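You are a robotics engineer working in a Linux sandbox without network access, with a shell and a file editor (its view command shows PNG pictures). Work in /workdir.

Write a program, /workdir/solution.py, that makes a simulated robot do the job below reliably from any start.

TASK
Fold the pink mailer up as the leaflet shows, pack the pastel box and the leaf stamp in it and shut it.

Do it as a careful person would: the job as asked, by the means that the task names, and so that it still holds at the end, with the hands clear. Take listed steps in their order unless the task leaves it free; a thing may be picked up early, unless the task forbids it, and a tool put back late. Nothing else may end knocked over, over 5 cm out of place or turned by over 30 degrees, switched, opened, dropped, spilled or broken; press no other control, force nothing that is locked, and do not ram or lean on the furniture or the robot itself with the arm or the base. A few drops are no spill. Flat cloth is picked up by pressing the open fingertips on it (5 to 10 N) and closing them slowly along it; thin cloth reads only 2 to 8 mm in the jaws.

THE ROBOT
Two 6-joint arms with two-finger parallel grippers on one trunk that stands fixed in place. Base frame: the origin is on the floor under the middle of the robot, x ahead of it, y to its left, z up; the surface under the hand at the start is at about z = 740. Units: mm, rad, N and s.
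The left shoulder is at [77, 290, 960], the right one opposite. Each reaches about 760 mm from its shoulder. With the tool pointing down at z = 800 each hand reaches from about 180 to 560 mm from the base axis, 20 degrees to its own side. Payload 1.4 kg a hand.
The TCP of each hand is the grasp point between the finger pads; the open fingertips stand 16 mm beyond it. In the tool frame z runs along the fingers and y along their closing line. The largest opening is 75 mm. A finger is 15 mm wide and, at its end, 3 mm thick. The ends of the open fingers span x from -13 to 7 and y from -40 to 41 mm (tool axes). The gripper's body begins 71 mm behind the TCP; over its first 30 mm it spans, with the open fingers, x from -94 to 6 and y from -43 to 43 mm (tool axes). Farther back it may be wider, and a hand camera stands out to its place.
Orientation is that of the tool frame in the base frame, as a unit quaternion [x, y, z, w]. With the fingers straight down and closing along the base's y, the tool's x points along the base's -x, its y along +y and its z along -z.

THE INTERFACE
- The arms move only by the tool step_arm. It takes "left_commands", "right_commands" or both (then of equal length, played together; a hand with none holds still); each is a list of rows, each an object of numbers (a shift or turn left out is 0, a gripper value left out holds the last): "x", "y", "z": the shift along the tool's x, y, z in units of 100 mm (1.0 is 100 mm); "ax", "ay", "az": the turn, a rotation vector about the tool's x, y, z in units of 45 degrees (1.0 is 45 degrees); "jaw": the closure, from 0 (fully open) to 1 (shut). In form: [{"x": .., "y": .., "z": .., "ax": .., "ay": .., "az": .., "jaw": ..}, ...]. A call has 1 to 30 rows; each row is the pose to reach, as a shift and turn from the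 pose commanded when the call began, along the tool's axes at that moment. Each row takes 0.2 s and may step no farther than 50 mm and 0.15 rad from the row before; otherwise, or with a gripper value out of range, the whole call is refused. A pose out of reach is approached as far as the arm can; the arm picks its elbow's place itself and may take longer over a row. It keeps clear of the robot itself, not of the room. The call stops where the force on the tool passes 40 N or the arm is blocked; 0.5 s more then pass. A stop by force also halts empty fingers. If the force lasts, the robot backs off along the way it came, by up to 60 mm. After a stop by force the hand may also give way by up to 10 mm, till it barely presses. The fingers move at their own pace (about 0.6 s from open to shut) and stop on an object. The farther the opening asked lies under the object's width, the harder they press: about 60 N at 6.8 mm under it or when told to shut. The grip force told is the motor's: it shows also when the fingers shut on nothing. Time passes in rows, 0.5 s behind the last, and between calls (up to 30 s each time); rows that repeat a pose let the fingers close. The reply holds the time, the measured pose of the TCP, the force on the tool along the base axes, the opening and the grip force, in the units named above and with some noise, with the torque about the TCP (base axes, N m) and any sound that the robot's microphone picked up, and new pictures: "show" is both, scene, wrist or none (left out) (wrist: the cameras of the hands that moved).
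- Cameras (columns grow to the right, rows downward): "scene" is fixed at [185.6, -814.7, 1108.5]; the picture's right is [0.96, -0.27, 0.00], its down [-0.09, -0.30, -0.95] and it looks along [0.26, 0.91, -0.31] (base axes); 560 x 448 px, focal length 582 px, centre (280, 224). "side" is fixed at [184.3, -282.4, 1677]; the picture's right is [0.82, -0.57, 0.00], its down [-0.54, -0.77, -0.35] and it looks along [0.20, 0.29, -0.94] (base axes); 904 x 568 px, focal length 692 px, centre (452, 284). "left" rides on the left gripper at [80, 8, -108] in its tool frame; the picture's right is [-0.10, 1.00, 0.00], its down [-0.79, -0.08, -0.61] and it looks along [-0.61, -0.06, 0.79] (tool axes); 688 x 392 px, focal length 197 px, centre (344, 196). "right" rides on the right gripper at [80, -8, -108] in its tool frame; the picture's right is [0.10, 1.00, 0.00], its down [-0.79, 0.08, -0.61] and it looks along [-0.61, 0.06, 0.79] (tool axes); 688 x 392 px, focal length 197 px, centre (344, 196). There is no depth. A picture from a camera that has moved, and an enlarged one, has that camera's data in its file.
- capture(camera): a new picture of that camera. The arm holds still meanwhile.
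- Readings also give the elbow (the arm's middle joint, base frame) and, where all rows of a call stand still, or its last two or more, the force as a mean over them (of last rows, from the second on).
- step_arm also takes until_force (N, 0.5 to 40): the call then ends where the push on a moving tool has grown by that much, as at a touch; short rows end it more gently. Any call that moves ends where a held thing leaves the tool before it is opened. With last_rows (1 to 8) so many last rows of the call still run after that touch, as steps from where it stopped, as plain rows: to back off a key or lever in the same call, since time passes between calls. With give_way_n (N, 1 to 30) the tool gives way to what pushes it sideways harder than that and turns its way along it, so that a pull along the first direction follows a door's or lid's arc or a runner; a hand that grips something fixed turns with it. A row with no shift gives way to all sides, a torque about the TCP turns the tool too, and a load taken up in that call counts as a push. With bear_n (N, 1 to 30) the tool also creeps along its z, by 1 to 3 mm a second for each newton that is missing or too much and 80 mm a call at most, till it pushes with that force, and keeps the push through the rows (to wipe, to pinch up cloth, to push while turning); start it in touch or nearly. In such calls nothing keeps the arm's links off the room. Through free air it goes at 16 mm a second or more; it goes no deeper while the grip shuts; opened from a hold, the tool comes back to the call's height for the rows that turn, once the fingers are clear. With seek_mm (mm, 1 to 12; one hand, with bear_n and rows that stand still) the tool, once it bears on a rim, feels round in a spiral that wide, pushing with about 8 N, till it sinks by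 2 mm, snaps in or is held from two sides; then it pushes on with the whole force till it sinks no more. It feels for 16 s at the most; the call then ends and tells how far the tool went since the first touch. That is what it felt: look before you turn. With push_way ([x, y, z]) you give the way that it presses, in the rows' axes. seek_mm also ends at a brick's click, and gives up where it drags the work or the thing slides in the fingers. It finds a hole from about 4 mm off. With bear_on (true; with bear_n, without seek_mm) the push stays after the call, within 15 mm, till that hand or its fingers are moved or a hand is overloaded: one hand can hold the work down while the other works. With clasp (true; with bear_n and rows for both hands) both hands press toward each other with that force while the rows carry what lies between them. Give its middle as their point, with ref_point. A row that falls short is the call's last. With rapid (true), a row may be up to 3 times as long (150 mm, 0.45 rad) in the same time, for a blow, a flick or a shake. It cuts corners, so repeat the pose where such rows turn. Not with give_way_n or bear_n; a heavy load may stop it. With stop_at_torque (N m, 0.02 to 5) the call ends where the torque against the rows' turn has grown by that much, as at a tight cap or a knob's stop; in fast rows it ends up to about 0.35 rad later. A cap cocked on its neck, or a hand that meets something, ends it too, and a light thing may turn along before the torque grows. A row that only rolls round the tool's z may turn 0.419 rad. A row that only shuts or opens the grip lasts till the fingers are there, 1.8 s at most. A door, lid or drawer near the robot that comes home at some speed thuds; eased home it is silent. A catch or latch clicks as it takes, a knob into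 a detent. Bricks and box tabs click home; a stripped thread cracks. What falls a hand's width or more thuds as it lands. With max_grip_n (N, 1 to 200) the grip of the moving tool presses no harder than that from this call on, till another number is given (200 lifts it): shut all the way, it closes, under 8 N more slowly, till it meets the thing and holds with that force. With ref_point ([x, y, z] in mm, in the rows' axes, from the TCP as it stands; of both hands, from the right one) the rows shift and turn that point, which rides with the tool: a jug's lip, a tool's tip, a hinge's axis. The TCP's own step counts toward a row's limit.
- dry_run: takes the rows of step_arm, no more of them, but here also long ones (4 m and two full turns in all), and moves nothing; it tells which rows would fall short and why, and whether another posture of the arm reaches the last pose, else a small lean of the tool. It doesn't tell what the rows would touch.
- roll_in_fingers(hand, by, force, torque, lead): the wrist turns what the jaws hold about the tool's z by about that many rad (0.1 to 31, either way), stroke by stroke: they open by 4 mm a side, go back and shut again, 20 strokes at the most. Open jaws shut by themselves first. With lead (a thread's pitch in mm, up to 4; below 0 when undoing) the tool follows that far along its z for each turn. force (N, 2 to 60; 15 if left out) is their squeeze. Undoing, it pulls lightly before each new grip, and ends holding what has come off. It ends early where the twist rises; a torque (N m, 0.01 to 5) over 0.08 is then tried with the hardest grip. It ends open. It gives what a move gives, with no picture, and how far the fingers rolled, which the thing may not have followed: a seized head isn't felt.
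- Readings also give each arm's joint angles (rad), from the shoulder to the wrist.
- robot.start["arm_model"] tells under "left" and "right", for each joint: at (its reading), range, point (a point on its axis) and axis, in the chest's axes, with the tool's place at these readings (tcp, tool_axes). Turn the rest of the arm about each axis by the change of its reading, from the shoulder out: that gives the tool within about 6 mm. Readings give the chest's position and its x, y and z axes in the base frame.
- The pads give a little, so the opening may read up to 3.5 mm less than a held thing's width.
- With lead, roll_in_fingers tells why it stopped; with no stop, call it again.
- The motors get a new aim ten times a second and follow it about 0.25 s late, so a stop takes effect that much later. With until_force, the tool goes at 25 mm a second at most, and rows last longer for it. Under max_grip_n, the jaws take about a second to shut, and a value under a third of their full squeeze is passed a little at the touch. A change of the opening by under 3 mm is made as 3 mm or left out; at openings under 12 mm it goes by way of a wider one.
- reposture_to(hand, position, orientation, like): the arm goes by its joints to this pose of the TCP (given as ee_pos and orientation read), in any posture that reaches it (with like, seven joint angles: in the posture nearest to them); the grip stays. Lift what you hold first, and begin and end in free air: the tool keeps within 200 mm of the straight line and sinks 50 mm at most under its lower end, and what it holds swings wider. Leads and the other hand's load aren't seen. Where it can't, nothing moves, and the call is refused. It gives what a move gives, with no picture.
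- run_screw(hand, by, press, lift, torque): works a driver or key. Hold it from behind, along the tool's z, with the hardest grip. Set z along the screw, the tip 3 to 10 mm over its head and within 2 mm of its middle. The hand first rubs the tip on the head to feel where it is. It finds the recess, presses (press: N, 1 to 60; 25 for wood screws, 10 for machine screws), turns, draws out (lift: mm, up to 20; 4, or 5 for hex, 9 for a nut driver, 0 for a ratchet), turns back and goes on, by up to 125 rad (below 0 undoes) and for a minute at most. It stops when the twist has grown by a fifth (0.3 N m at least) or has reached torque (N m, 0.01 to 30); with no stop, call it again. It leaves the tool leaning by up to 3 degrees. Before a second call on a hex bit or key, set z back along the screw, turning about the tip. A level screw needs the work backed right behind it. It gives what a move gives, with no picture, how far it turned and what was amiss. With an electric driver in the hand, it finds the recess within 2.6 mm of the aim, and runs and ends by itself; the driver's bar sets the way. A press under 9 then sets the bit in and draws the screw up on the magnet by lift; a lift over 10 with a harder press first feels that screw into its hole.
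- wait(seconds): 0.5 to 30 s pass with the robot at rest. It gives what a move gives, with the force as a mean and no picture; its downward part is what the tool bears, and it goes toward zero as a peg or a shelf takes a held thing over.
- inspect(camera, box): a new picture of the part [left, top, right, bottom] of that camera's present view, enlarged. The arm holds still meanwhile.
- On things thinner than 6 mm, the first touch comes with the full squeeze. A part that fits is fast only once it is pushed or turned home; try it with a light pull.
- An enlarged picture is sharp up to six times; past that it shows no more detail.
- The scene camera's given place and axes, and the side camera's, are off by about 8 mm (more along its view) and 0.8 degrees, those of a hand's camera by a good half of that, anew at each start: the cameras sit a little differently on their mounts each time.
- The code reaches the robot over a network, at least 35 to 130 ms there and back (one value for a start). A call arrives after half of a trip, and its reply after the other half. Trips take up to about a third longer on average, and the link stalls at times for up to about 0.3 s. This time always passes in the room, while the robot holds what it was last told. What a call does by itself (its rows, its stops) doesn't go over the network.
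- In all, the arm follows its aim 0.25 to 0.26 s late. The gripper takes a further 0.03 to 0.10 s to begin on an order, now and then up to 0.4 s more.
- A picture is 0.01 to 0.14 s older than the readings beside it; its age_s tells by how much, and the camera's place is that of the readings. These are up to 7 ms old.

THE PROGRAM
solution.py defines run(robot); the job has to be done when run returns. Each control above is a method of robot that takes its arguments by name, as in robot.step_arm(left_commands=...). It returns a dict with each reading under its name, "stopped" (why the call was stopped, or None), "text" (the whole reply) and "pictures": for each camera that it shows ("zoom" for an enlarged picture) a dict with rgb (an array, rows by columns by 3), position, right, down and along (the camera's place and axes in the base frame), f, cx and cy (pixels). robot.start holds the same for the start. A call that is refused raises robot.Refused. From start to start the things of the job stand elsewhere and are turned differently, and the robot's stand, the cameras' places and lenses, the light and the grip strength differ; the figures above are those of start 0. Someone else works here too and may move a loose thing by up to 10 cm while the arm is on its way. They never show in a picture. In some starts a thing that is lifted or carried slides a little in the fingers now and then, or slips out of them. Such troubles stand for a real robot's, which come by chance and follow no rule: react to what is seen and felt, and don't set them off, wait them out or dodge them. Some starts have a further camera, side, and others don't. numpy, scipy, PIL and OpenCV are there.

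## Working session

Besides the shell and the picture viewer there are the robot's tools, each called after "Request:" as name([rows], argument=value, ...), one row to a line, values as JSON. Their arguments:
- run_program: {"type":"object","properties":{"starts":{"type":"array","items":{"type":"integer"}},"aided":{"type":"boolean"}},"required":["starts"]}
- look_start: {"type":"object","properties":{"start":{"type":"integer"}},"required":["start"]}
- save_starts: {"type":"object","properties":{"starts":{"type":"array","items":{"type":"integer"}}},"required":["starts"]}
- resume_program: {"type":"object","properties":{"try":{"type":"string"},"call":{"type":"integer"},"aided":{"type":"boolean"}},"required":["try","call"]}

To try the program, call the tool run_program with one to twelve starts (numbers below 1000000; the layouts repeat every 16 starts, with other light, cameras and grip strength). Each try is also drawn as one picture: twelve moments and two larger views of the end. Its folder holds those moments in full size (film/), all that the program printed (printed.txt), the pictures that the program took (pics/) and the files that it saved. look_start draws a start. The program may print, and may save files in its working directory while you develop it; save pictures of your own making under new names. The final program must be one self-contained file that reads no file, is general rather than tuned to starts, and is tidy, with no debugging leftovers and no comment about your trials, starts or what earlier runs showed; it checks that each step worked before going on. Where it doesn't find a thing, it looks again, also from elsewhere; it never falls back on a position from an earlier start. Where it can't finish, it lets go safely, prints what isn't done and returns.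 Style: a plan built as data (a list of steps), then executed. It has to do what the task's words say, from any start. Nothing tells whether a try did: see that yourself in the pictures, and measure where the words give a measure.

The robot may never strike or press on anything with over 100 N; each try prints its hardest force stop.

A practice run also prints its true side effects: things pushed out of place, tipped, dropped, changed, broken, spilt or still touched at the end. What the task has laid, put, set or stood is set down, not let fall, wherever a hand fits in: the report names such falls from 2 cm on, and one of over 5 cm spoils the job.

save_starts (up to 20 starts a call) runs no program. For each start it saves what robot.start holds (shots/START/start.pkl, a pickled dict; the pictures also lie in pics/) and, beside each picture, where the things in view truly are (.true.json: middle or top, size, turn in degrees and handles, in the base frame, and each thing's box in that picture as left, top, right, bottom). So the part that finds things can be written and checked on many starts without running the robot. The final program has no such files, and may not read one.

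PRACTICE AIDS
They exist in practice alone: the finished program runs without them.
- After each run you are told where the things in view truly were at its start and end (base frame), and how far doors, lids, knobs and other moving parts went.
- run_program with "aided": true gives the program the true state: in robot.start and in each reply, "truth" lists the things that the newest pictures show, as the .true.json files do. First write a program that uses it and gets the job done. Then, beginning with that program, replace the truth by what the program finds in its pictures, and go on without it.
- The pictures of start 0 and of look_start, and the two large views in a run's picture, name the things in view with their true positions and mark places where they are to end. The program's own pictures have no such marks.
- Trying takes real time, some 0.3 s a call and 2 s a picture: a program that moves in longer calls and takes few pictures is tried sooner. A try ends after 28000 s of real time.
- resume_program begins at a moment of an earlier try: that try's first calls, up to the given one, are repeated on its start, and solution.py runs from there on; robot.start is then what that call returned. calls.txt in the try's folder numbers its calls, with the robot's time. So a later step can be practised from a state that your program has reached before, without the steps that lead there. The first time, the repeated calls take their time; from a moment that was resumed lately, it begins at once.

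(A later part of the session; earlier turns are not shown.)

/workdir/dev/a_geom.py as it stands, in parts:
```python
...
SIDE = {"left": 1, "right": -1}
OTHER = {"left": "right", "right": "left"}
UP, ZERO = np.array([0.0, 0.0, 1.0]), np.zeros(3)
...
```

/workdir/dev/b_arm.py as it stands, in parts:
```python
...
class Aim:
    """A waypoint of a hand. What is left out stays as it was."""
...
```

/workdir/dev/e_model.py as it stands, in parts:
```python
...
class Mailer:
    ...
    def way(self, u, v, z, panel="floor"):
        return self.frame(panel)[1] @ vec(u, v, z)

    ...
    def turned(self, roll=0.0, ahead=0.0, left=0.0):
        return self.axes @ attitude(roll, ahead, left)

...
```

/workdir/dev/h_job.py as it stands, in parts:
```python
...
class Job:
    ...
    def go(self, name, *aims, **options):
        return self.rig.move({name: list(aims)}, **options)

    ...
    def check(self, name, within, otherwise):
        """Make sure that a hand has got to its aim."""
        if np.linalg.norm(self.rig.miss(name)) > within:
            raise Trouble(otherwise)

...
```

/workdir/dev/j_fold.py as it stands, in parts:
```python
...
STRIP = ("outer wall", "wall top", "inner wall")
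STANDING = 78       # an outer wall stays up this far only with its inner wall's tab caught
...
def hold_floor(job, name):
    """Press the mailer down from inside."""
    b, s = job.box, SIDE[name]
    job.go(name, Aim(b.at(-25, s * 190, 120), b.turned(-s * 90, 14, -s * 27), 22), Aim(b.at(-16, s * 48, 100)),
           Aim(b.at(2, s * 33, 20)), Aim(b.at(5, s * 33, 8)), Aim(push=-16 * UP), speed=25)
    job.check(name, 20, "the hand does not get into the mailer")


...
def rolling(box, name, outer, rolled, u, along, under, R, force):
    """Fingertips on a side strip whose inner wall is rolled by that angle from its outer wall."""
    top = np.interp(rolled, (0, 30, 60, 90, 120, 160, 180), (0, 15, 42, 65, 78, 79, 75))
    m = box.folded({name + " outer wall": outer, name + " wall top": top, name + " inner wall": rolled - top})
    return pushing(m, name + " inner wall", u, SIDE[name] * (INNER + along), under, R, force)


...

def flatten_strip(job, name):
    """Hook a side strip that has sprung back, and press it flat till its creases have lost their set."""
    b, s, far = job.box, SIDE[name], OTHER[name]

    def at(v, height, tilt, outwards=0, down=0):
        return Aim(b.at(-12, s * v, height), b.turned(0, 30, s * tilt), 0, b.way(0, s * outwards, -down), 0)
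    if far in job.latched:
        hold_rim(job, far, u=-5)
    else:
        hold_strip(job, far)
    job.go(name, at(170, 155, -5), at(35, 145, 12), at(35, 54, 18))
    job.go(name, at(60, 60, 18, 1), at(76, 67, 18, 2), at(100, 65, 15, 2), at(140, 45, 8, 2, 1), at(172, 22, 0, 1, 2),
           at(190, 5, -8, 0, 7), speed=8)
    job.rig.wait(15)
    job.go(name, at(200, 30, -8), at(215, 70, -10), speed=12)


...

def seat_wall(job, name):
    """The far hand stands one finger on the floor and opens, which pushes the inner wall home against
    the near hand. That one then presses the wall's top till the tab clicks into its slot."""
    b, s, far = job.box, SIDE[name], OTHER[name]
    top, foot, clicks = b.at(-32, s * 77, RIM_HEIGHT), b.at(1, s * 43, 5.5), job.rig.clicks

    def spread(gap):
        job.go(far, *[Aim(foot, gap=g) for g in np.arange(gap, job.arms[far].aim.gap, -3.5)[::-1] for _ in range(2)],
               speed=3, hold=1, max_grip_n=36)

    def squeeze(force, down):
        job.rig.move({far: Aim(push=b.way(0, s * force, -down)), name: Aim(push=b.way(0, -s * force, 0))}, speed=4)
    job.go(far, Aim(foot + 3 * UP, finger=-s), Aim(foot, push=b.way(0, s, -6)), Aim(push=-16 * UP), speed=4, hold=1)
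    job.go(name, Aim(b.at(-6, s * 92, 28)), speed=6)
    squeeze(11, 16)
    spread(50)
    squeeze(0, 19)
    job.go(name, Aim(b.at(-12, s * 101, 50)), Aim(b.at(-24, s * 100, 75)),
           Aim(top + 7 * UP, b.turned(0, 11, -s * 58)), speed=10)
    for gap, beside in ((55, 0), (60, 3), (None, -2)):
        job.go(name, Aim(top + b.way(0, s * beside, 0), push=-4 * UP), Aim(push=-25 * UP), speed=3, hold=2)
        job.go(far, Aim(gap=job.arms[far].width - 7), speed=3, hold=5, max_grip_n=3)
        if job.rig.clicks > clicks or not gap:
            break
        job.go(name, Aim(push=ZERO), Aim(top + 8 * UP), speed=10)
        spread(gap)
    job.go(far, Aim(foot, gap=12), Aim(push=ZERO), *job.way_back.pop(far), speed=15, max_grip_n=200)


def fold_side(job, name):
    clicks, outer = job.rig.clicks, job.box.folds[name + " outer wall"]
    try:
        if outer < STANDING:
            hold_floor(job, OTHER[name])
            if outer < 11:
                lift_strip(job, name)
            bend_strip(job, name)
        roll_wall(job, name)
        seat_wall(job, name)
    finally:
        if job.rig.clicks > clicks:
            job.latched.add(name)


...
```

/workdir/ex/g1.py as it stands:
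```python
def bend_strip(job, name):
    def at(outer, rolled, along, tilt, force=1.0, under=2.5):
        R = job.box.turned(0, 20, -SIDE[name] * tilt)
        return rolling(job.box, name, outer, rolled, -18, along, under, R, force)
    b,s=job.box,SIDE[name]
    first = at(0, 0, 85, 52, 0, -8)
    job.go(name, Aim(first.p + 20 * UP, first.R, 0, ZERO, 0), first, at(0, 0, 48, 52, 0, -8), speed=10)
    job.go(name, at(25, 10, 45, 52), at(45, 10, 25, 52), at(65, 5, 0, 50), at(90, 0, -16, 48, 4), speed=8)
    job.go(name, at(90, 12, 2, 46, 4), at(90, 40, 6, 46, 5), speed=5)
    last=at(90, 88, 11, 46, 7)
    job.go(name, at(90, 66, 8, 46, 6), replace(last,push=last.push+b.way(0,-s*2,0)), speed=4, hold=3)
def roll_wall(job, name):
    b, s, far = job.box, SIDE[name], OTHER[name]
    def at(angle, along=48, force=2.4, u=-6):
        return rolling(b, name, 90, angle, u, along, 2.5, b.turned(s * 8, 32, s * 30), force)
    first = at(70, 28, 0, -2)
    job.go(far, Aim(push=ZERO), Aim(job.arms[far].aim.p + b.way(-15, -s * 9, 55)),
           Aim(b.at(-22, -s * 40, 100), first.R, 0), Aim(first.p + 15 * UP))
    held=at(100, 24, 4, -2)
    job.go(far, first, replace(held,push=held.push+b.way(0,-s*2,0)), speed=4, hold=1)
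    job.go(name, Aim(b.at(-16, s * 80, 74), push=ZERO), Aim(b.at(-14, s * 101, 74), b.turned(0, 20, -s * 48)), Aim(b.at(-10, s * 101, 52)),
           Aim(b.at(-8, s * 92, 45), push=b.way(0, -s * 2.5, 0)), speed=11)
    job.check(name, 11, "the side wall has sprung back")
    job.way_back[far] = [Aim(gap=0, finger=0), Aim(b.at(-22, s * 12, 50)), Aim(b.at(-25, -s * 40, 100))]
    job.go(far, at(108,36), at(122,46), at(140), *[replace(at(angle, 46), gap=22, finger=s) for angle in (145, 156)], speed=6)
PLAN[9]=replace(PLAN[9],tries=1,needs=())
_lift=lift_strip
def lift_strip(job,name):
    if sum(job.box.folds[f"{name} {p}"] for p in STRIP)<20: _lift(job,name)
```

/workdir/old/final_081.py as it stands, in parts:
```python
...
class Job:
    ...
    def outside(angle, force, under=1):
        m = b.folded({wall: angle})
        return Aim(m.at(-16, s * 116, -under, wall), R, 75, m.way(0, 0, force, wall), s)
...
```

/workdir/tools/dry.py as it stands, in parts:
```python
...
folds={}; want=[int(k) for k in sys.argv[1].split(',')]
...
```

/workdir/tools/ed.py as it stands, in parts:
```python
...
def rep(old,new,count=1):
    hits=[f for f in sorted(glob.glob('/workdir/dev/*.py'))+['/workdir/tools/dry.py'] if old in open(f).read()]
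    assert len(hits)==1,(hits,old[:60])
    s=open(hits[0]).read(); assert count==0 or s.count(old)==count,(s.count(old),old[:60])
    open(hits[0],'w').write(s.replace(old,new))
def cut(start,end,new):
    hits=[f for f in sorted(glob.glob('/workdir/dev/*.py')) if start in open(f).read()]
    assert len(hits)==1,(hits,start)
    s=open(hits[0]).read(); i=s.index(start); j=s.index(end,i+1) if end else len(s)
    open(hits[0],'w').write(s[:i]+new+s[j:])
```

```bash
cd /workdir; cat dev/h_job.py dev/k_plan.py; cat ex/f2.py
```

```text
# ----------------------------------------------------------------------------------------------
# The job's state, and looking
# ----------------------------------------------------------------------------------------------
class Job:
    """The robot, and what it has seen and heard of its work so far."""

    def __init__(self, robot):
        self.rig = Rig(robot)
        self.arms = self.rig.arms
        self.casts = {name: colour_cast(data["rgb"]) for name, data in robot.start["pictures"].items()}
        self.scene = None       # the scene camera's true place and axes
        self.box = None
        self.table = None       # map of the free table top
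        self.things = {}
        self.faces = {}         # by thing: the print on its top
        self.set_down = set()   # the things that a hand has set down, and not lost on the way
        self.latched = set()    # the side walls whose tabs have clicked
        self.way_back = {}      # by hand: how to put down what it carries, or to get out of the mailer

    def go(self, name, *aims, **options):
        return self.rig.move({name: list(aims)}, **options)

    def picture(self, camera):
        """A new picture, with the camera's calibrated pose."""
        picture = Picture(self.rig.call("capture", camera=camera)["pictures"][camera], self.casts[camera], camera)
        if camera in self.arms:
            arm, (place, axes) = self.arms[camera], LENS[camera]
            arm.q = inverse(arm.side, picture.p - picture.R @ axes.T @ place, picture.R @ axes.T)
            picture.joints = arm.q, arm.way.copy()
            picture.p, picture.R = arm.lens_at(*picture.joints, arm.errors)
        elif self.scene:
            picture.p, picture.R = self.scene
        return picture

    def check(self, name, within, otherwise):
        """Make sure that a hand has got to its aim."""
        if np.linalg.norm(self.rig.miss(name)) > within:
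            raise Trouble(otherwise)

    def glance(self, name, states):
        """Which of some folds the mailer has, as a hand sees it from where it is."""
        picture = self.picture(name)
        return min(states, key=lambda folds: mismatch([picture], self.box.folded(folds)))

    def let_go(self, name):
        """End a hand's push and its squeeze."""
        arm = self.arms[name]
        if arm.aim.shut or arm.width > arm.aim.gap + 4:
            self.go(name, Aim(push=ZERO, finger=0), Aim(gap=min(arm.width + 22, 75), shut=False),
                    hold=2, speed=10, max_grip_n=200)
        elif arm.aim.push.any():
            self.go(name, Aim(push=ZERO, finger=0), Aim(arm.aim.middle() - 8 * unit(arm.aim.push)), speed=10)

    def in_turn(self, names):
        """The order in which hands move off: a working one, one that holds, one that stands aside."""
        return sorted(names, key=lambda n: (self.arms[n].aim.p[2] > TABLE + 230, np.linalg.norm(self.arms[n].aim.push)))

    def park(self, *names, shift=ZERO):
        """Draw the hands out along their fingers and bring them to where they see the mailer."""
        x, y = np.clip(self.box.pose[:2], (340, -60), (460, 60)) if self.box else (380, 0)
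        for name in self.in_turn(names or SIDE):
            s, arm = SIDE[name], self.arms[name]
            place, R = vec(x - 25, y + s * 200, TABLE + 130) + shift * (1, s, 1), attitude(0, 8, -s * 25)
            if np.linalg.norm(arm.aim.p - place) < 20 and np.allclose(arm.aim.R, R, atol=0.05):
                continue
            self.let_go(name)
            p, back = arm.aim.middle(), -arm.aim.R[:, 2]
            clear = p + back * np.clip((TABLE + 100 - p[2]) / max(back[2], 0.3), 0, 140)
            self.go(name, Aim(clear, finger=0), Aim(place + (clear - place) * (0, 0, 0.5)), Aim(place, R, 0.0),
                    max_grip_n=200)

    def recover(self):
        """After a step was cut short: put down what the hands carry, and draw them clear."""
        for name in self.in_turn(SIDE):
            arm = self.arms[name]
            for upright in (0, 0, 0.6, 1):
                self.rig.anchor(name)
                path = self.way_back.pop(name, [])
                if arm.aim.shut and arm.width < 30:      # it has lost its load
                    path = [Aim(aim.p + 25 * UP) for aim in path if aim.p[2] > TABLE + 70]
                with suppress(Trouble):
                    if upright:     # it cannot be drawn back as it leans
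                        self.let_go(name)
                        path = [Aim(arm.aim.p + 25 * UP, rot(upright * np.cross(UP, arm.aim.R[:, 2])) @ arm.aim.R)]
                    if path:
                        self.go(name, *path, speed=15)
                    self.park(name)
                    break
            self.rig.anchor(name)

    def look(self, expected=None, choices=()):
        """Find how the mailer stands and is folded now, if need be from other places."""
        choices = [[*options, {name: self.box.folds[name] for name in options[0]}] for options in choices]
        for reach, shift in ((25, ZERO), (120, ZERO), (120, vec(-30, 40, 70)), (160, vec(20, -30, 130))):
            self.park(shift=shift)
            pictures = [self.picture(camera) for camera in (*SIDE, *["scene"] * bool(self.scene))]
            box = fit_mailer(pictures, self.box.folded(expected or {}), choices, reach)
            if box:
                self.box = box
                return
        raise Trouble("the mailer is not to be made out")


# ----------------------------------------------------------------------------------------------
# Calibration
# ----------------------------------------------------------------------------------------------
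# Looks at the flat blank for the left hand (mirrored for the right one):
# fingertips ahead of, beside and above the blank's middle; roll, tilt ahead, tilt inwards.
SURVEY = [(60, 90, 150, 0, 0, 0), (20, 30, 110, -45, 20, 10), (-10, -10, 130, -90, 5, 25),
          (-20, 60, 70, -100, -10, 5), (30, 20, 120, -125, 15, 10), (90, 30, 80, -20, 25, 30),
          (100, 90, 140, 35, 15, 10), (60, 130, 70, 10, -10, 20), (0, 70, 190, -60, 0, 30)]


def stand_aside(job, *names):
    job.rig.move({n: Aim(vec(300, SIDE[n] * 330, 980), attitude(-SIDE[n] * 30, 15), 0.0, ZERO, 0, False)
                  for n in names}, speed=40)


def survey(job, name, pose):
    """A hand's pictures of the blank from many sides. Learns the joints' friction on the way."""
    arm, s, pictures, lags = job.arms[name], SIDE[name], [], []
    for ahead, beside, above, roll, forth, inwards in SURVEY:
        R = attitude(s * roll, forth, -s * inwards)
        p = vec(max(pose[0] + ahead, 300), s * max(s * pose[1] + beside, -90), TABLE + above)
        while arm.room(p, R) < 0.08:
            p += 0.1 * (vec(330, s * 170, p[2]) - p)
            R = R @ rot(0.05 * rotvec(R.T @ attitude(-s * 40, 10, -s * 10)))
        job.go(name, Aim(p, R), speed=40)
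        pictures.append(job.picture(name))
        lags.append((arm.way.copy(), arm.lag()))
    arm.learn_friction(*map(np.array, zip(*lags)))
    stand_aside(job, name)
    return pictures


def touch_blank(job, name, box):
    """Where the hand's camera sees its fingertips, and a picture taken as they rest on the card."""
    arm, s = job.arms[name], SIDE[name]
    R = attitude(-s * 45, 8, -s * 8)
    spot = max((box.at(u, s * v, 0) for u in (-25, 0, 25, 80) for v in (0, 40, 110)),
               key=lambda p: min(arm.room(p, R), 0.3, (p[0] - 220) / 200) - 0.001 * np.linalg.norm(p - box.origin))
    job.go(name, Aim(spot + 90 * UP, R), Aim(spot + 25 * UP))
    data = job.rig.call("inspect", camera=name, box=[290, 150, 400, 215])["pictures"]["zoom"]
    ray = fingertip_ray(Picture(data, job.casts[name], name), name)
    job.go(name, Aim(spot - 9 * UP), speed=6)
    picture = job.picture(name)
    job.go(name, Aim(spot + 90 * UP))
    stand_aside(job, name)
    return ray, picture


def calibrate(job):
    """Learn where the hands and the cameras truly are, from the known outline of the flat blank."""
    job.scene = job.box = job.table = None
    for name in SIDE:
        job.rig.anchor(name)
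    stand_aside(job, *SIDE)
    pose, share = find_blank([job.picture(camera) for camera in (*SIDE, "scene")])
    if share < 0.2:
        raise Trouble("no flat mailer is in sight")

    def views_of(pictures):
        seen = [(p, camera_on_blank(p, pose)) for p in pictures]
        return [(p.camera, *p.joints, *view) for p, view in seen if view]

    pictures = [p for name in SIDE for p in survey(job, name, pose)]
    views = views_of(pictures)
    if min(sum(view[0] == name for view in views) for name in SIDE) < 5:
        raise Trouble("too few clear views of the flat mailer")
    pose = fit_arms(job.arms, pose, views, {}, [])[0]
    touched = {name: touch_blank(job, name, Mailer(pose)) for name in SIDE}
    pose, misfit = fit_arms(job.arms, pose, views + views_of([p for _, p in touched.values()]),
                            {name: ray for name, (ray, _) in touched.items() if ray is not None},
                            [(name, *p.joints) for name, (_, p) in touched.items()])
    scene = camera_on_blank(job.picture("scene"), pose)
    job.box = Mailer(pose)
    job.look()
    if np.percentile(misfit, 85) > 2.5 or np.abs(job.box.pose - pose).max() > 4:
        raise Trouble("the views of the flat mailer disagree")
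    origin, axes = placed(pose)
    job.scene = scene and (origin + axes @ scene[0], axes @ scene[1])
    for p in pictures:
        p.p, p.R = job.arms[p.camera].lens_at(*p.joints, job.arms[p.camera].errors)
    job.things = {name: find_thing(name, pictures[::2]) for name in SIZES}
    job.table = free_table(pictures, [(OUTLINE, pose)] + [(t.outline, t.pose) for t in job.things.values() if t])


def calibrated(job):
    return job.table is not None


# ----------------------------------------------------------------------------------------------
# The plan
# ----------------------------------------------------------------------------------------------
@dataclass
class Step:
    what: str
    do: object              # does it, given the job
    done: object            # tells whether it is done, given the job
    expected: dict = None   # the folds that it should leave
    choices: tuple = ()     # the folds that it may leave instead
    needs: tuple = ()       # steps that are done before each try, unless they hold already
    tries: int = 3


def folded(least, *hinges):
    return lambda job: all(job.box.folds[hinge] >= least for hinge in hinges)


ROOM = Step("make room", make_room, has_room)
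SLIDE = Step("square the flat mailer up", slide_blank, partial(stands_right, within=(7, 20, 6)), needs=(ROOM,), tries=4)
DRAG = Step("draw the mailer to its workplace", drag_mailer,
            lambda job: stands_right(job) or job.box.folds["lid"] >= TUCKED, choices=(between("front", 40, 90),))


def ears_step(name):
    ears = [f"{name} {wall} ear" for wall in ("front", "back")]
    return Step(f"fold the {name} ears in", partial(fold_ears, name=name), folded(75, *ears), dict.fromkeys(ears, 87),
                (*[between(ear, -20, 100, 8) for ear in ears], between("front", 70, 90), between("back", 70, 90)),
                (DRAG,))


def side_step(name):
    hinges = [f"{name} {part}" for part in STRIP]
    states = [dict(zip(hinges, angles)) for angles in (
        (0, 0, 0), (7, 0, 0), (14, 1, 1), (25, 5, 5), (18, 18, 4), (18, 18, 18), (30, 25, 15), (45, 5, 5), (45, 20, 10),
        (45, 40, 10), (45, 40, 35), (45, 50, 60), (55, 55, 57), (90, 77, 94), (90, 78, 102), (90, 91, 89))]
    choices = (states, between("front", 70, 90), between("back", 70, 90))
    flatten = Step(f"flatten the {name} side strip", partial(flatten_strip, name=name), partial(is_open, name=name),
                   states[5], choices, (DRAG, ROOM), tries=2)
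    return Step(f"roll the {name} side wall over its ears", partial(fold_side, name=name),
                lambda job: name in job.latched and job.box.folds[hinges[0]] >= STANDING, states[-1],
                choices, (flatten, DRAG, ROOM), tries=5)


def wing_step(name):
    return Step(f"fold the {name} wing", partial(fold_wing, name=name), folded(85, name + " wing"),
                {name + " wing": 95}, (between(name + " wing", -15, 105, 15), between("lid", -20, 20)), (DRAG,))


PLAN = [
    Step("calibrate on the flat mailer", calibrate, calibrated),
    Step("calibrate at the workplace", calibrate, calibrated, needs=(ROOM, SLIDE)),
    Step("raise the front wall", raise_front, folded(55, "front"), {"front": 65}, (between("front", 0, 90),),
         (replace(SLIDE, done=partial(stands_right, within=(20, 30, 12))),), tries=6),
    Step("raise the back wall", raise_back, folded(33, "back"), {"back": 43},
         (between("back", 0, 60), between("front", 10, 90)), (ROOM, DRAG)),
    Step("set the back wall upright", set_back, folded(78, "back"), {"back": 88},
         (between("back", 30, 100), between("lid", -10, 30), *[between(f"{name} back ear", -30, 0) for name in SIDE]),
         (DRAG,)),
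    Step("set the front wall upright", set_front, folded(78, "front"), {"front": 86},
         (between("front", 30, 100), between("back", 70, 100),
          *[between(f"{name} front ear", -20, 0) for name in SIDE]), (DRAG,)),
    ears_step("right"),
    ears_step("left"),
    Step("square the front and back walls", square_walls, folded(84.5, "front", "back"), {"front": 88, "back": 88},
         (between("front", 70, 90), between("back", 70, 90)), (DRAG,), tries=2),
    side_step("left"),
    side_step("right"),
    wing_step("left"),
    wing_step("right"),
    Step("fold the tuck flap", fold_tuck, folded(60, "tuck"), {"tuck": 74, "lid": -24},
         (between("lid", -40, 10), between("tuck", 0, 90, 15)), (DRAG,)),
    *[Step(f"pack the {what}", partial(pack, what=what), partial(packed, what=what), needs=(ROOM, DRAG), tries=5)
      for what in SIZES],
    Step("shut the lid", shut_lid, is_shut, {"lid": 91, "tuck": 88},
         (between("lid", -30, 90), between("tuck", 60, 105, 15)), (DRAG,)),
]


def attempt(job, step, action):
    """The result of an action, or None if it was cut short."""
    try:
        return action(job)
    except Trouble as trouble:
        print(f"{step.what}: {trouble}")
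        job.recover()


def carry_out(job, step):
    """Do a step, look at the result, and try again while it isn't done. Tells whether it is."""
    for _ in range(step.tries):
        for need in step.needs:
            if calibrated(job) and not need.done(job):
                carry_out(job, need)
        attempt(job, step, step.do)
        if calibrated(job):
            attempt(job, step, Job.park)
            job.look(step.expected, step.choices)
        if attempt(job, step, step.done):
            return True
    return False


def run(robot):
    job = Job(robot)
    for k, step in enumerate(PLAN):
        try:
            if not carry_out(job, step):
                raise Trouble(f"it was not possible to {step.what}")
        except Exception as trouble:
            print(f"Stopped: {trouble}. Not done: " + "; ".join(later.what for later in PLAN[k:]) + ".")
            job.recover()
            return
    print("The mailer is folded, packed and shut.")
# (step, function, nth go in that function, action, share of the move done first)
TABLE_OF_FAULTS={
 (389,-2):[(9,'seat_wall',2,'abort',0),(10,'roll_wall',1,'abort',0)],
 (324,-104):[(3,'raise_back',3,'drop',0),(9,'roll_wall',3,'abort',0)],
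 (435,-46):[(9,'roll_wall',4,'abort',0),(10,'seat_wall',3,'abort',0)],
 (375,-65):[(3,'raise_back',2,'drop',1),(10,'seat_wall',2,'abort',0),(15,'carry',8,'drop',1)],
 (271,-161):[(9,'roll_wall',2,'abort',0),(10,'roll_wall',4,'abort',0)],
 (358,-120):[(9,'seat_wall',3,'abort',0),(10,'roll_wall',3,'abort',0)],
 (442,13):[(2,'raise_front',7,'abort',0),(9,'roll_wall',1,'abort',0),(14,'carry',8,'drop',1)],
 (316,75):[(3,'raise_back',3,'abort',0),(9,'seat_wall',2,'abort',0)],
 (387,-31):[(9,'seat_wall',2,'abort',0),(9,'seat_wall',4,'abort',0)],
}
FAULTS=[]; COUNT={}
def go(self,name,*aims,**options):
    f=sys._getframe(1).f_code.co_name; n=COUNT[D.k,f]=COUNT.get((D.k,f),0)+1
    for F in FAULTS:
        if F[:3]==(D.k,f,n):
            FAULTS.remove(F); arm=self.arms[name]
            if F[4]: self.rig.move({name:[arm.aim.towards(aims[0].after(arm.aim),F[4])]},**options)
            if F[3]=='drop':
                p,R=arm.sent; self.rig.play({name:[(p,R,arm.width+8)]*6}); self.rig.play({name:[(p,R,0.)]*8})
                log('DROPPED',changes()); self.picture('scene'); log('DROPPED',changes())
            log('INJECTED',F); raise Trouble('injected')
    return self.rig.move({name:list(aims)},**options)
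Job.go=go
_carry=carry
def carry(job,thing,goal,grip,via):
    for F in FAULTS:
        if F[0]==D.k and F[3]=='offset':
            FAULTS.remove(F); d=job.box.way(*F[4],0)-job.box.way(0,job.box.local(goal.foot)[1],0); log('INJECTED',F)
            goal=Thing(goal.name,goal.pose+(d[0],d[1],0),goal.z); via=via[:-1]+[via[-1]+d]
    return _carry(job,thing,goal,grip,via)
_co=carry_out
def carry_out(job,step):
    for F in FAULTS:
        if F[0]==D.k and F[3]=='forget': FAULTS.remove(F); job.things=dict.fromkeys(SIZES); log('INJECTED',F)
    return _co(job,step)
_run=run
def run(robot):
    c=[t['centre'] for t in robot.start['truth'] if t['name']=='pink mailer'][0]
    FAULTS.extend(TABLE_OF_FAULTS.get((round(c[0]),round(c[1])),[])); log('FAULTS',FAULTS)
    _run(robot)
```

```bash
cd /workdir; cp -r dev old/v083; cat tools/ed.py; cat build.py; sed -n 1,130p dev/z_dev.py
```

```text
import glob
def rep(old,new,count=1):
    hits=[f for f in sorted(glob.glob('/workdir/dev/*.py'))+['/workdir/tools/dry.py'] if old in open(f).read()]
    assert len(hits)==1,(hits,old[:60])
    s=open(hits[0]).read(); assert count==0 or s.count(old)==count,(s.count(old),old[:60])
    open(hits[0],'w').write(s.replace(old,new))
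def cut(start,end,new):
    hits=[f for f in sorted(glob.glob('/workdir/dev/*.py')) if start in open(f).read()]
    assert len(hits)==1,(hits,start)
    s=open(hits[0]).read(); i=s.index(start); j=s.index(end,i+1) if end else len(s)
    open(hits[0],'w').write(s[:i]+new+s[j:])
#!/usr/bin/env python3
"""build.py final | build.py STOP [state.pkl|-] [extra.py]"""
import sys,glob,base64,zlib
src=''.join(open(f).read() for f in sorted(glob.glob('/workdir/dev/[a-y]_*.py')))
if sys.argv[1]!='final':
    blob=repr(base64.b64encode(zlib.compress(open(sys.argv[2],'rb').read())).decode()) if len(sys.argv)>2 and sys.argv[2]!='-' else 'None'
    src+=open('/workdir/dev/z_dev.py').read()+f'\nSTOP={sys.argv[1]}\nRESUME={blob}\n'+(open(sys.argv[3]).read() if len(sys.argv)>3 else '')
open('/workdir/solution.py','w').write(src)
compile(src,'s','exec')


# ======== development harness ========
import pickle, time, os, sys, traceback, base64, zlib, io
from PIL import Image
np.set_printoptions(precision=1, suppress=True, linewidth=220)
LOG = open("log.txt", "w")
class D: n=0; truth={}; seen={}; job=None; k=0; off=None; last=None; things={}; pics=[]
T0=time.time()
def log(*w): print(f'[{D.n}]'+(f'{time.time()-T0:.0f}s' if w[0]=='STEP' else ''), *[round(x, 2) if isinstance(x, float) else x for x in w], file=LOG, flush=True)
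def ints(x): return ','.join(f'{v:.0f}' for v in x).replace('-0','0')
def short(n): return {'front':'F','back':'B','lid':'L','tuck':'T'}.get(n) or n[0]+{'front ear':'fe','back ear':'be','outer wall':'o','wall top':'t','inner wall':'i','wing':'w'}[n.split(' ',1)[1]]
def absorb(r):
    for t in r.get('truth') or []:
        n=t['name']
        if 'now' in t and n.startswith('pink mailer '): D.truth[n[12:].replace('lid wing','wing').replace(' flap','').replace('front wall','front').replace('back wall','back')]=t['now']
        elif n=='pink mailer': D.truth['M']=vec(*t['centre'][:2],(t['yaw']+180)%180-90,t['tilt'])
        elif n in SIZES: D.truth[n]=vec(*t['centre'],t['yaw']%180,t.get('tilt',0))
def changes():
    out=[]
    for k,v in D.truth.items():
        if isinstance(v,np.ndarray):
            if np.abs(v-D.seen.get(k,0)).max()>1.5: out.insert(0,k[0].upper()+ints(v)); D.seen[k]=v
        elif abs(v-D.seen.get(k,0))>1.5: out.append(f'{short(k)}={v:.0f}'); D.seen[k]=v
    return ' '.join(out)
def felt(self):
    give = np.array([strain(self.side, self.q, self.aim.point(), e) for e in np.eye(3)]).T
    return self.aim.push + np.linalg.lstsq(give / FRICTION[:, None], (self.lag() + self.trim) / FRICTION, rcond=None)[0]
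Arm.felt=felt
_call=Rig.call
def call(self, control, **a):
    D.n+=1
    try: r=_call(self,control,**a)
    except Trouble as e: log('REFUSED',e); raise
    absorb(r)
    odd=[l for l in r.get('text','').split('\n') if not l.startswith(('t:','left_','right_','chest','truth')) and 'joints allow' not in l]
    odd=[l for l in odd if not l.startswith('stops so far')]
    if odd and control in ('step_arm','reposture_to','wait'): log('TEXT',' / '.join(odd)[:400])
    return r
Rig.call=call
_move=Rig.move
def move(self,paths,*a,**k):
    f=sys._getframe(1)
    if f.f_code.co_name=='go': f=f.f_back
    try: return _move(self,paths,*a,**k)
    finally:
        b=D.job.box or Mailer((0,0,0)); w=[]
        for n in (SIDE if f.f_code.co_name in BOTH else paths):
            a=self.arms[n]; p,R=a.tip(); w+=['|',n[0].upper(),ints(b.local(p+R[:,1]*a.aim.finger*a.width/2)),'m',ints(self.miss(n)@b.axes),'f',ints(a.felt()@b.axes)]+([f'w{a.width:.1f}'] if a.width>0.5 else [])+([f'F{np.linalg.norm(a.force):.0f}'] if np.linalg.norm(a.force)>17 else [])
        c=changes()
        if c or f.f_code.co_name not in ('park','survey','stand_aside'): log(' ',f.f_code.co_name,f.f_lineno-f.f_code.co_firstlineno,c,*w)
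        for cam in SNAP.get(f.f_code.co_name,()): snap(D.job,f.f_code.co_name+str(f.f_lineno-f.f_code.co_firstlineno)+cam[0],cam)
SNAP={}; BOTH=set(); FIRST=0
Rig.move=move
def plain(p):
    b=io.BytesIO(); Image.fromarray(p.rgb).save(b,'PNG')
    return dict(png=b.getvalue(),position=p.p,right=p.R[:,0],down=p.R[:,1],along=p.R[:,2],f=p.f,cx=p.c[0]+.5,cy=p.c[1]+.5,camera=p.camera,cast=D.job.casts[p.camera])
_fit=fit_mailer
def fit_mailer(pictures,box,choices,reach):
    t=time.time(); r=_fit(pictures,box,choices,reach); T=D.truth
    pickle.dump(dict(pics=[plain(p) for p in pictures],box=(box.pose,box.folds),choices=choices,reach=reach,truth=dict(T),got=r and (r.pose,r.folds)),open(f'look_{D.n:03d}.pkl','wb'))
    if r is None: log('LOOK failed',reach); return r
    if 'M' in T: log('LOOK',ints(r.pose),'err',np.round(r.pose-T['M'][:3],1),*[f'{short(k)}={T[k]:.0f}{v-T[k]:+.0f}' for k,v in r.folds.items() if k in T and (abs(v-T[k])>3 or any(k in c[0] for c in choices))],f'{time.time()-t:.0f}s')
    else: log('LOOK',ints(r.pose),*[f'{short(k)}={v:.0f}' for k,v in r.folds.items() if any(k in c[0] for c in choices)])
    return r
_glance=Job.glance
def glance(self,name,states):
    pic=self.picture; got=[]
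    self.picture=lambda c:got.append(pic(c)) or got[-1]
    try: r=_glance(self,name,states)
    finally: del self.picture
    pickle.dump(dict(pics=[plain(p) for p in got],box=(self.box.pose,self.box.folds),choices=[states],reach=0,truth=dict(D.truth)),open(f'glance_{D.n:03d}.pkl','wb'))
    log('GLANCE',*[f'{short(k)}={v:.0f} true {D.truth.get(k,0):.0f}' for k,v in r.items()]); return r
Job.glance=glance
_find=find_thing
_print=find_by_print
def find_by_print(picture,near,face):
    r=_print(picture,near,face); T=D.truth.get(near.name)
    pickle.dump(dict(pics=[plain(picture)],name=near.name,z=near.z,near=near.pose,face=face,truth=T,got=r and r.pose),open(f'print_{D.n:03d}{near.name[0]}.pkl','wb'))
    log('FIND in',near.name,r and ints(r.pose),*(['err',np.round(r.pose[:2]-T[:2],1),round((r.pose[2]-T[3]+90)%180-90,1)] if r and T is not None else []))
    return r
def find_thing(name,pictures,near=None,reach=0.0):
    z=TABLE; r=_find(name,pictures,near,reach); T=D.truth.get(name)
    pickle.dump(dict(pics=[plain(p) for p in pictures],name=name,z=z,near=near,reach=reach,truth=T,got=r and r.pose),open(f'find_{D.n:03d}{name[0]}.pkl','wb'))
    log('FIND',name,r and ints(r.pose),*(['err',np.round(r.pose[:2]-T[:2],1),round((r.pose[2]-T[3]+90)%180-90,1)] if r and T is not None else []))
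    return r
_arms=fit_arms
def fit_arms(arms,pose,views,rays,touches):
    r=_arms(arms,pose,views,rays,touches); log('CAL',r[0],'rays',len(rays),'views',len(views),'misfit',np.percentile(r[1],[50,85,100])); return r
def save(job,tag):
    d=dict(job.__dict__); d['rig']={k:v for k,v in job.rig.__dict__.items() if k not in ('robot','reply','arms')}
    d['arms']={n:dict(a.__dict__,aim=astuple(a.aim)) for n,a in job.arms.items()}
    d['box']=job.box and (job.box.pose,job.box.folds); d['things']={n:t and (t.pose,t.z) for n,t in job.things.items()}
    pickle.dump((d,D.n,D.k,D.truth),open(f'st_{D.n:03d}_{tag}.pkl','wb'))
def load(robot,blob):
    d,D.n,D.k,D.truth=pickle.loads(zlib.decompress(base64.b64decode(blob)))
    job=Job.__new__(Job); job.__dict__.update(d); job.rig=Rig.__new__(Rig); job.rig.__dict__.update(d['rig']); job.rig.robot=robot
    job.arms=job.rig.arms={n:Arm(n) for n in SIDE}
    for n,a in d['arms'].items(): job.arms[n].__dict__.update(a,aim=Aim(*a['aim']))
    job.box=d['box'] and Mailer(*d['box']); job.things={n:t and Thing(n,*t) for n,t in d['things'].items()}
    return job
_out=carry_out
def carry_out(job,step): return _out(job,wrapped(step))
def wrapped(step):
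    def do(job):
        save(job,f'k{D.k}'); log('STEP',D.k,step.what)
        try: step.do(job)
        except Trouble as e: log('TROUBLE',e); raise
    return Step(**(step.__dict__|{'do':do}))
def snap(job,tag,camera='scene',half=170,at=(0,0,50)):
    if camera=='scene' and job.scene:
        P=job.picture('scene'); c=job.box.at(*at); x,y=P.project(c); q=half*P.f/np.linalg.norm(c-P.p); H,W=P.light.shape
        im=job.rig.call('inspect',camera='scene',box=[int(max(0,x-q)),int(max(0,y-q*H/W)),int(min(W,x+q)),int(min(H,y+q*H/W))])['pictures']['zoom']['rgb']
    elif camera in SIDE: im=job.rig.call('inspect',camera=camera,box=[204,70,484,280])['pictures']['zoom']['rgb']
    else: im=job.picture(camera).rgb
    Image.fromarray(im).save(f's{D.n:03d}_{tag}.jpg',quality=92)
def run(robot):
    job=D.job=load(robot,RESUME) if RESUME else Job(robot)
    absorb(robot.start); changes(); t0=time.time(); D.k=FIRST or D.k
    if not hasattr(job,'set_down'): job.set_down=set()
    if not hasattr(job,'latched'): job.latched={n[:-4] for n in job.reached if n.endswith(' tab')}
    try:
        for D.k in range(D.k,min(STOP+1,len(PLAN))):
            if not carry_out(job,PLAN[D.k]): raise Trouble('not done')
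        D.k+=1; save(job,f'k{D.k}'); log('END ok',f'{time.time()-t0:.0f}s')
    except Trouble as e:
        log('END FAILED',D.k,e)
        with suppress(Trouble): job.recover(); job.park()
    except Exception: log('END CRASH',traceback.format_exc()[-900:])
    log('FINAL',*[f'{short(k)}={v:.0f}' if not isinstance(v,np.ndarray) else k[0].upper()+ints(v) for k,v in D.truth.items()])
```

```bash
cd /workdir; sed -n 150,332p dev/b_arm.py
```

```text
        """How far (rad, or mm / 200) a pose is from each joint limit and from the robot's deck, both
        truly and as it is commanded."""
        q = self.joints_for(p, R)
        gaps = np.minimum(deck_gaps(self.side, p - R @ TCP_TO_TIP, R, opening),
                          deck_gaps(self.side, *forward(self.side, q + strained), opening))
        return np.r_[q - JOINT_LOW, JOINT_HIGH - q, q[2] - 0.58, gaps / 200]

    def room(self, p, R):
        return self.margins(p, R).min()

    def eased(self, aim):
        """The aim, with the tool turned as little as it takes to leave the arm room."""
        def lack(turn):
            turned = replace(aim, R=rot(turn) @ aim.R)
            return 0.03 - self.margins(turned.middle(), turned.R, aim.gap, strained)
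        turn, strained = ZERO, strain(self.side, self.joints_for(aim.middle(), aim.R), aim.point(), aim.push)
        for _ in range(14):
            now = lack(turn)
            if now.max() < 0.003:
                return replace(aim, R=rot(turn) @ aim.R)
            slopes = np.array([now - lack(turn + 0.01 * e) for e in np.eye(3)]).T[now > 0] / 0.01
            step = np.linalg.solve(slopes.T @ slopes + 0.02 * np.eye(3), slopes.T @ now[now > 0])
            turn = turn + step * min(1, 0.06 / (np.linalg.norm(step) + 1e-9))
        raise Trouble(f"the {self.name} hand cannot reach {np.round(aim.p)}")

    def read(self, reply):
        q = np.delete(np.array(reply[self.name + "_joint angles"], float), 2)
        self.q, self.width = q, reply[self.name + "_gripper_width"]
        self.force = np.array(reply[self.name + "_ft_force"], float)

    def command(self, aim):
        """The row to send for an aim: it leads each joint by its friction and by the push."""
        eased = self.eased(aim)
        q = self.joints_for(eased.middle(), eased.R)
        step = (q - self.wanted) / (0.12 * DEG)
        way = np.clip(self.way + step, -1, 1)
        self.trim *= np.exp(-np.abs(step) / 30) * (np.abs(way - self.way) < 0.5)
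        self.way, self.wanted, self.aim = way, q, aim
        return self.lead()

    def lead(self):
        aim = self.aim
        q = (self.wanted + self.way * (self.friction + PLAY) + self.droop + self.trim
             + strain(self.side, self.wanted, aim.point(), aim.push))
        p, R = forward(self.side, np.clip(q, JOINT_LOW, JOINT_HIGH))
        p[0] += max(4 - deck_gaps(self.side, p, R, aim.gap).min(), 0)
        return p, R, 0.0 if aim.shut else aim.gap

    def lag(self):
        return self.wanted + self.way * PLAY - self.q

    def learn_friction(self, ways, lags):
        """Correct the lead from how far the joints lagged after moves in free air."""
        for j in range(6):
            A = np.c_[ways[:, j], np.ones(len(ways))]
            more, bias = np.linalg.solve(A.T @ A + np.eye(2), A.T @ lags[:, j])
            self.friction[j] += more
            self.droop[j] += bias

    def correct(self, errors):
        """Take on new errors: the same joint angles now mean another pose."""
        self.errors = errors
        self.aim = Aim(*self.tip_at(self.wanted, np.zeros(6), self.errors), finger=0).after(self.aim)


class Rig:
    """Both arms and the cameras."""

    def __init__(self, robot):
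        self.robot = robot
        self.arms = {name: Arm(name) for name in SIDE}
        self.clicks = 0
        self.take(robot.start)
        for arm in self.arms.values():
            arm.aim, arm.sent = Aim(*arm.tip(), arm.width, ZERO, 0, False), forward(arm.side, arm.q)

    def call(self, control, **arguments):
        try:
            reply = getattr(self.robot, control)(**arguments)
        except self.robot.Refused as refusal:
            raise Trouble(f"{control} was refused: {refusal}")
        self.clicks += sum("click" in line for line in reply.get("text", "").splitlines() if "heard" in line)
        return reply

    def take(self, reply):
        self.reply = reply
        for arm in self.arms.values():
            arm.read(reply)
        return reply

    def anchor(self, name):
        """Aim at where the hand stands, and tell the arm so: this makes the commanded pose known."""
        arm = self.arms[name]
        arm.aim = Aim(*arm.tip(), push=ZERO, finger=0).after(arm.aim)
        arm.wanted = arm.joints_for(arm.aim.middle(), arm.aim.R)
        arm.way, arm.trim = np.zeros(6), np.zeros(6)
        p, R = arm.lead()[:2]
        with suppress(Trouble):
            self.take(self.call("reposture_to", hand=name, position=p.tolist(),
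                                orientation=Rotation.from_matrix(R).as_quat().tolist(),
                                like=np.insert(arm.wanted, 2, 0.0).tolist()))
            arm.sent = p, R

    def move(self, paths, speed=30.0, hold=0, **options):
        """Run each hand through its aims, at `speed` mm a row. Two hands pass theirs together."""
        paths = {n: p if isinstance(p, list) else [p] for n, p in paths.items()}
        rows = {n: [] for n in paths}
        legs = max(len(p) for p in paths.values())
        for leg in range(legs):
            ends = {n: (self.arms[n].aim, (p[leg] if leg < len(p) else Aim()).after(self.arms[n].aim))
                    for n, p in paths.items()}
            count = math.ceil(max(max(np.linalg.norm(b.middle() - a.middle()) / speed,
                                      np.linalg.norm(rotvec(a.R.T @ b.R)) / min(0.1, speed * 0.012),
                                      np.linalg.norm(b.push - a.push) / 4, 1) for a, b in ends.values()))
            shares = list(np.arange(1, count + 1) / count)
            if leg == legs - 1 and speed > 12:
                shares[-1:] = [1 - 0.45 / count, 1 - 0.15 / count, 1.0]
            for n, (a, b) in ends.items():
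                rows[n] += [self.arms[n].command(a.towards(b, t)) for t in shares]
        try:
            return self.play({n: r + r[-1:] * hold for n, r in rows.items()}, **options)
        except Trouble as stop:
            aims = {n: self.arms[n].aim for n in paths}
            pressing = any(np.linalg.norm(aims[n].push) > 8 and np.linalg.norm(self.miss(n)) < 25 for n in paths)
            if not pressing or "passed its limit" not in str(stop) or "other arm" in str(stop):
                raise
        for n in paths:     # a push was stopped for its force: press again, more lightly
            self.anchor(n)
        return self.move({n: replace(aim, push=0.7 * aim.push) for n, aim in aims.items()}, 5, hold, **options)

    def play(self, rows, **options):
        """Send commanded TCP poses, halving steps that are too long for one row."""
        k, last = 0, {n: self.arms[n].sent for n in rows}
        while k < len(next(iter(rows.values()))):
            turns = {n: rotvec(last[n][1].T @ rows[n][k][1]) for n in rows}
            if any(np.linalg.norm(rows[n][k][0] - last[n][0]) > 48
                   or np.linalg.norm(turns[n]) > 0.145 for n in rows):
                for n in rows:
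                    rows[n].insert(k, ((last[n][0] + rows[n][k][0]) / 2,
                                       last[n][1] @ rot(turns[n] / 2), rows[n][k][2]))
            else:
                last, k = {n: rows[n][k] for n in rows}, k + 1
        size = math.ceil(k / math.ceil(k / 30))
        for first in range(0, k, size):
            commands = {}
            for n in rows:
                (p0, R0), part = self.arms[n].sent, rows[n][first:first + size]
                commands[n + "_commands"] = [
                    dict(zip(("x", "y", "z", "ax", "ay", "az", "jaw"),
                             map(float, (*(R0.T @ (p - p0) / 100), *(rotvec(R0.T @ R) / (45 * DEG)),
                                         np.clip(1 - opening / 75, 0, 1)))))
                    for p, R, opening in part]
                self.arms[n].sent = part[-1][:2]
            reply = self.take(self.call("step_arm", **commands, **options))
            if reply["stopped"] or "out of reach" in reply["text"]:
                for n in rows:
                    self.arms[n].sent = forward(SIDE[n], self.arms[n].q)
                raise Trouble(reply["stopped"] or "a pose is out of reach")
        return self.reply

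    def wait(self, seconds):
        self.take(self.call("wait", seconds=seconds))

    def miss(self, name):
        arm = self.arms[name]
        return arm.tip()[0] - arm.aim.middle()

    def settle(self, *names, within=0.8):
        """In free air, take out what is left between the wanted and the measured joint angles."""
        for _ in range(4):
            late = [self.arms[n] for n in names if np.linalg.norm(self.miss(n)) > within]
            if not late:
                return
            for arm in late:
                lag = arm.lag()
                off = np.abs(lag) > 0.07 * DEG
                back = off & (lag * arm.way < 0)
                arm.trim = np.where(back, -np.sign(lag) * 0.15 * arm.friction,
                                    arm.trim + off * np.clip(lag, -DEG, DEG))
                arm.way = np.where(back, np.sign(lag), arm.way)
            self.play({arm.name: [arm.lead()] for arm in late})
```

```bash
cd /workdir; cat > /tmp/e.py <<'EOF'
import sys; sys.path.insert(0,'/workdir/tools')
from ed import *
cut('def bend_strip(job, name):','def flatten_strip(job, name):','''def bend_strip(job, name):
    """Reach under a raised side strip, stand its outer wall up and bend its inner wall level."""
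    b, s = job.box, SIDE[name]

    def at(outer, rolled, along, tilt, force=1.0, under=2.5):
        return rolling(b, name, outer, rolled, -18, along, under, b.turned(0, 20, -s * tilt), force)
    first, last = at(0, 0, 85, 52, 0, -8), at(90, 88, 11, 46, 7)
    job.go(name, Aim(first.p + 20 * UP, first.R, 0, ZERO, 0), first, at(0, 0, 48, 52, 0, -8), speed=10)
    job.go(name, at(25, 10, 45, 52), at(45, 10, 25, 52), at(65, 5, 0, 50), at(90, 0, -16, 48, 4), speed=8)
    job.go(name, at(90, 12, 2, 46, 4), at(90, 40, 6, 46, 5), at(90, 66, 8, 46, 6),
           replace(last, push=last.push + b.way(0, -s * 2, 0)), speed=4, hold=3)
    job.check(name, 20, "the fingers have missed the side strip")


''')
cut('def roll_wall(job, name):','def seat_wall(job, name):','''def roll_wall(job, name):
    """The far hand takes the inner wall over and rolls it down, against the near hand outside."""
    b, s, far = job.box, SIDE[name], OTHER[name]

    def at(angle, along=48, force=2.4, u=-6):
        return rolling(b, name, 90, angle, u, along, 2.5, b.turned(s * 8, 32, s * 30), force)
    first, held = at(70, 28, 0, -2), at(100, 24, 4, -2)
    job.go(far, Aim(push=ZERO), Aim(job.arms[far].aim.p + b.way(-15, -s * 9, 55)),
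           Aim(b.at(-22, -s * 40, 100), first.R, 0), Aim(first.p + 15 * UP))
    job.go(far, first, replace(held, push=held.push + b.way(0, -s * 2, 0)), speed=4, hold=1)
    job.go(name, Aim(b.at(-16, s * 80, 74), push=ZERO, finger=0),
           Aim(b.at(-14, s * 101, 74), b.turned(0, 20, -s * 48), 0), Aim(b.at(-10, s * 101, 52)),
           Aim(b.at(-8, s * 92, 45), push=b.way(0, -s * 2.5, 0)), speed=11)
    job.check(name, 11, "the side wall has sprung back")
    job.way_back[far] = [Aim(gap=0, finger=0), Aim(b.at(-22, s * 12, 50)), Aim(b.at(-25, -s * 40, 100))]
    job.go(far, at(108, 36), at(122, 46), at(140), *[replace(at(angle, 46), gap=22, finger=s) for angle in (145, 156)],
           speed=6)


''')
rep('''    clicks, outer = job.rig.clicks, job.box.folds[name + " outer wall"]
    try:
        if outer < STANDING:
            hold_floor(job, OTHER[name])
            if outer < 11:
''','''    clicks, folds = job.rig.clicks, [job.box.folds[f"{name} {part}"] for part in STRIP]
    try:
        if folds[0] < STANDING:
            hold_floor(job, OTHER[name])
            if sum(folds) < 15:
''')
EOF
python3 /tmp/e.py; ./lg 'bend_strip|roll_wall|seat_wall|flatten|lift_strip|LOOK' 083 | cut -c1-200 | head -50; cat lg op
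```

```text
== runs/083_start111
[358] bend_strip 6 | L -18,203,9 m 0,-1,1 f 0,1,1
[359] bend_strip 7 lt=51 li=26 lo=91 lfe=104 lbe=96 | L -20,85,68 m -2,-7,15 f 2,-6,-7
[360] bend_strip 8 lt=29 lfe=90 lbe=90 | L -21,79,76 m -3,-5,0 f 0,-1,-2
[361] bend_strip 10 lt=74 li=46 lo=84 lbe=88 | L -23,70,60 m -5,-2,-10 f -1,2,-2
[362] roll_wall 5 | R -2,57,95 m 0,-1,0 f 1,1,-1
[363] roll_wall 8 lt=73 li=53 | R -12,43,46 m -10,-14,-19 f 0,-1,-1
[364] roll_wall 9 M395,-2,1,0 lt=78 li=51 lo=86 | L -8,88,46 m 0,-4,1 f 0,-1,1
[365] roll_wall 13 M396,0,0,0 lt=93 li=70 lo=89 lbe=90 | R -9,59,21 m -3,-1,-2 f 0,1,0 w21.8
[366] seat_wall 12 M398,1,-1,0 | R -5,38,3 m -6,-6,-3 f 3,3,-19 w21.1 F24
[367] seat_wall 13 | L -5,89,29 m 1,-3,1 f 0,-1,2
[371] seat_wall 17 | L -31,75,74 m 1,-2,0 f 0,1,1
[372] seat_wall 20 lt=88 li=92 B=86 | L -34,78,59 m -2,1,-7 f 0,1,-23 F25
[373] seat_wall 21 lt=95 li=86 B=88 | R -7,33,1 m -8,-10,-5 f 4,4,-23 w39.0 F23
[374] seat_wall 26 | R -24,-40,102 m 1,0,2 f 1,1,-1
[380] LOOK 402,-3,-2 err [3.7 -4.9 -1.1] F=88-1 B=89-0 lfe=89-6 lo=90+1 lt=93-2 li=86+3 rfe=88-3 2s
#!/bin/bash
# lg [grep pattern] [run prefix]
p=${2:-$(ls runs | sort | tail -1 | cut -c1-3)}
for d in runs/${p}*; do echo "== $d"; grep -E "${1:-.}" $d/log.txt | cut -c1-220 | sed -E 's/\[ +/[/g; s/  +/ /g'; done
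#!/bin/bash
# op 'regex' [run prefix]: matching log lines of all starts, one per line
p=${2:-$(ls runs | sort | tail -1 | cut -c1-3)}
grep -E "$1" runs/${p}*/log.txt | sed -E 's/runs\/[0-9]+_start//; s/\/log.txt:/ /; s/  +/ /g' | cut -c1-${3:-170}
```

```bash
cd /workdir; ./build.py 16 - ex/f2.py; timeout 500 python3 tools/dry.py 9,10 '398' 2>&1 | tail -8
```

```text
Traceback (most recent call last):
  File "/workdir/tools/dry.py", line 78, in <module>
    for x in xs:
             ^^
TypeError: 'int' object is not iterable
```

```bash
cd /workdir; timeout 500 python3 tools/dry.py 9,10 '[390,398,406]' 2>&1 | tail -12; ls -la solution.py; tail -3 solution.py
```

```text
9 seat_wall:20 hands=1 (390,15,5)
9 seat_wall:21 hands=1 (390,15,5)
9 seat_wall:24 hands=1 (390,15,5)
9 seat_wall:26 hands=11 (390,15,5)
10 roll_wall:9 hands=12 (390,-15,5)
10 squeeze:1 hands=2 (390,15,-5)
10 spread:1 hands=1 (390,15,-5)
10 seat_wall:17 hands=2 (390,15,-5)
10 seat_wall:20 hands=1 (390,15,-5)
10 seat_wall:21 hands=1 (390,15,-5)
10 seat_wall:24 hands=1 (390,-15,-5)
10 seat_wall:26 hands=11 (390,15,-5)
-rw-r--r-- 1 agent agent 110839 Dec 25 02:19 solution.py
    c=[t['centre'] for t in robot.start['truth'] if t['name']=='pink mailer'][0]
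    FAULTS.extend(TABLE_OF_FAULTS.get((round(c[0]),round(c[1])),[])); log('FAULTS',FAULTS)
    _run(robot)
```

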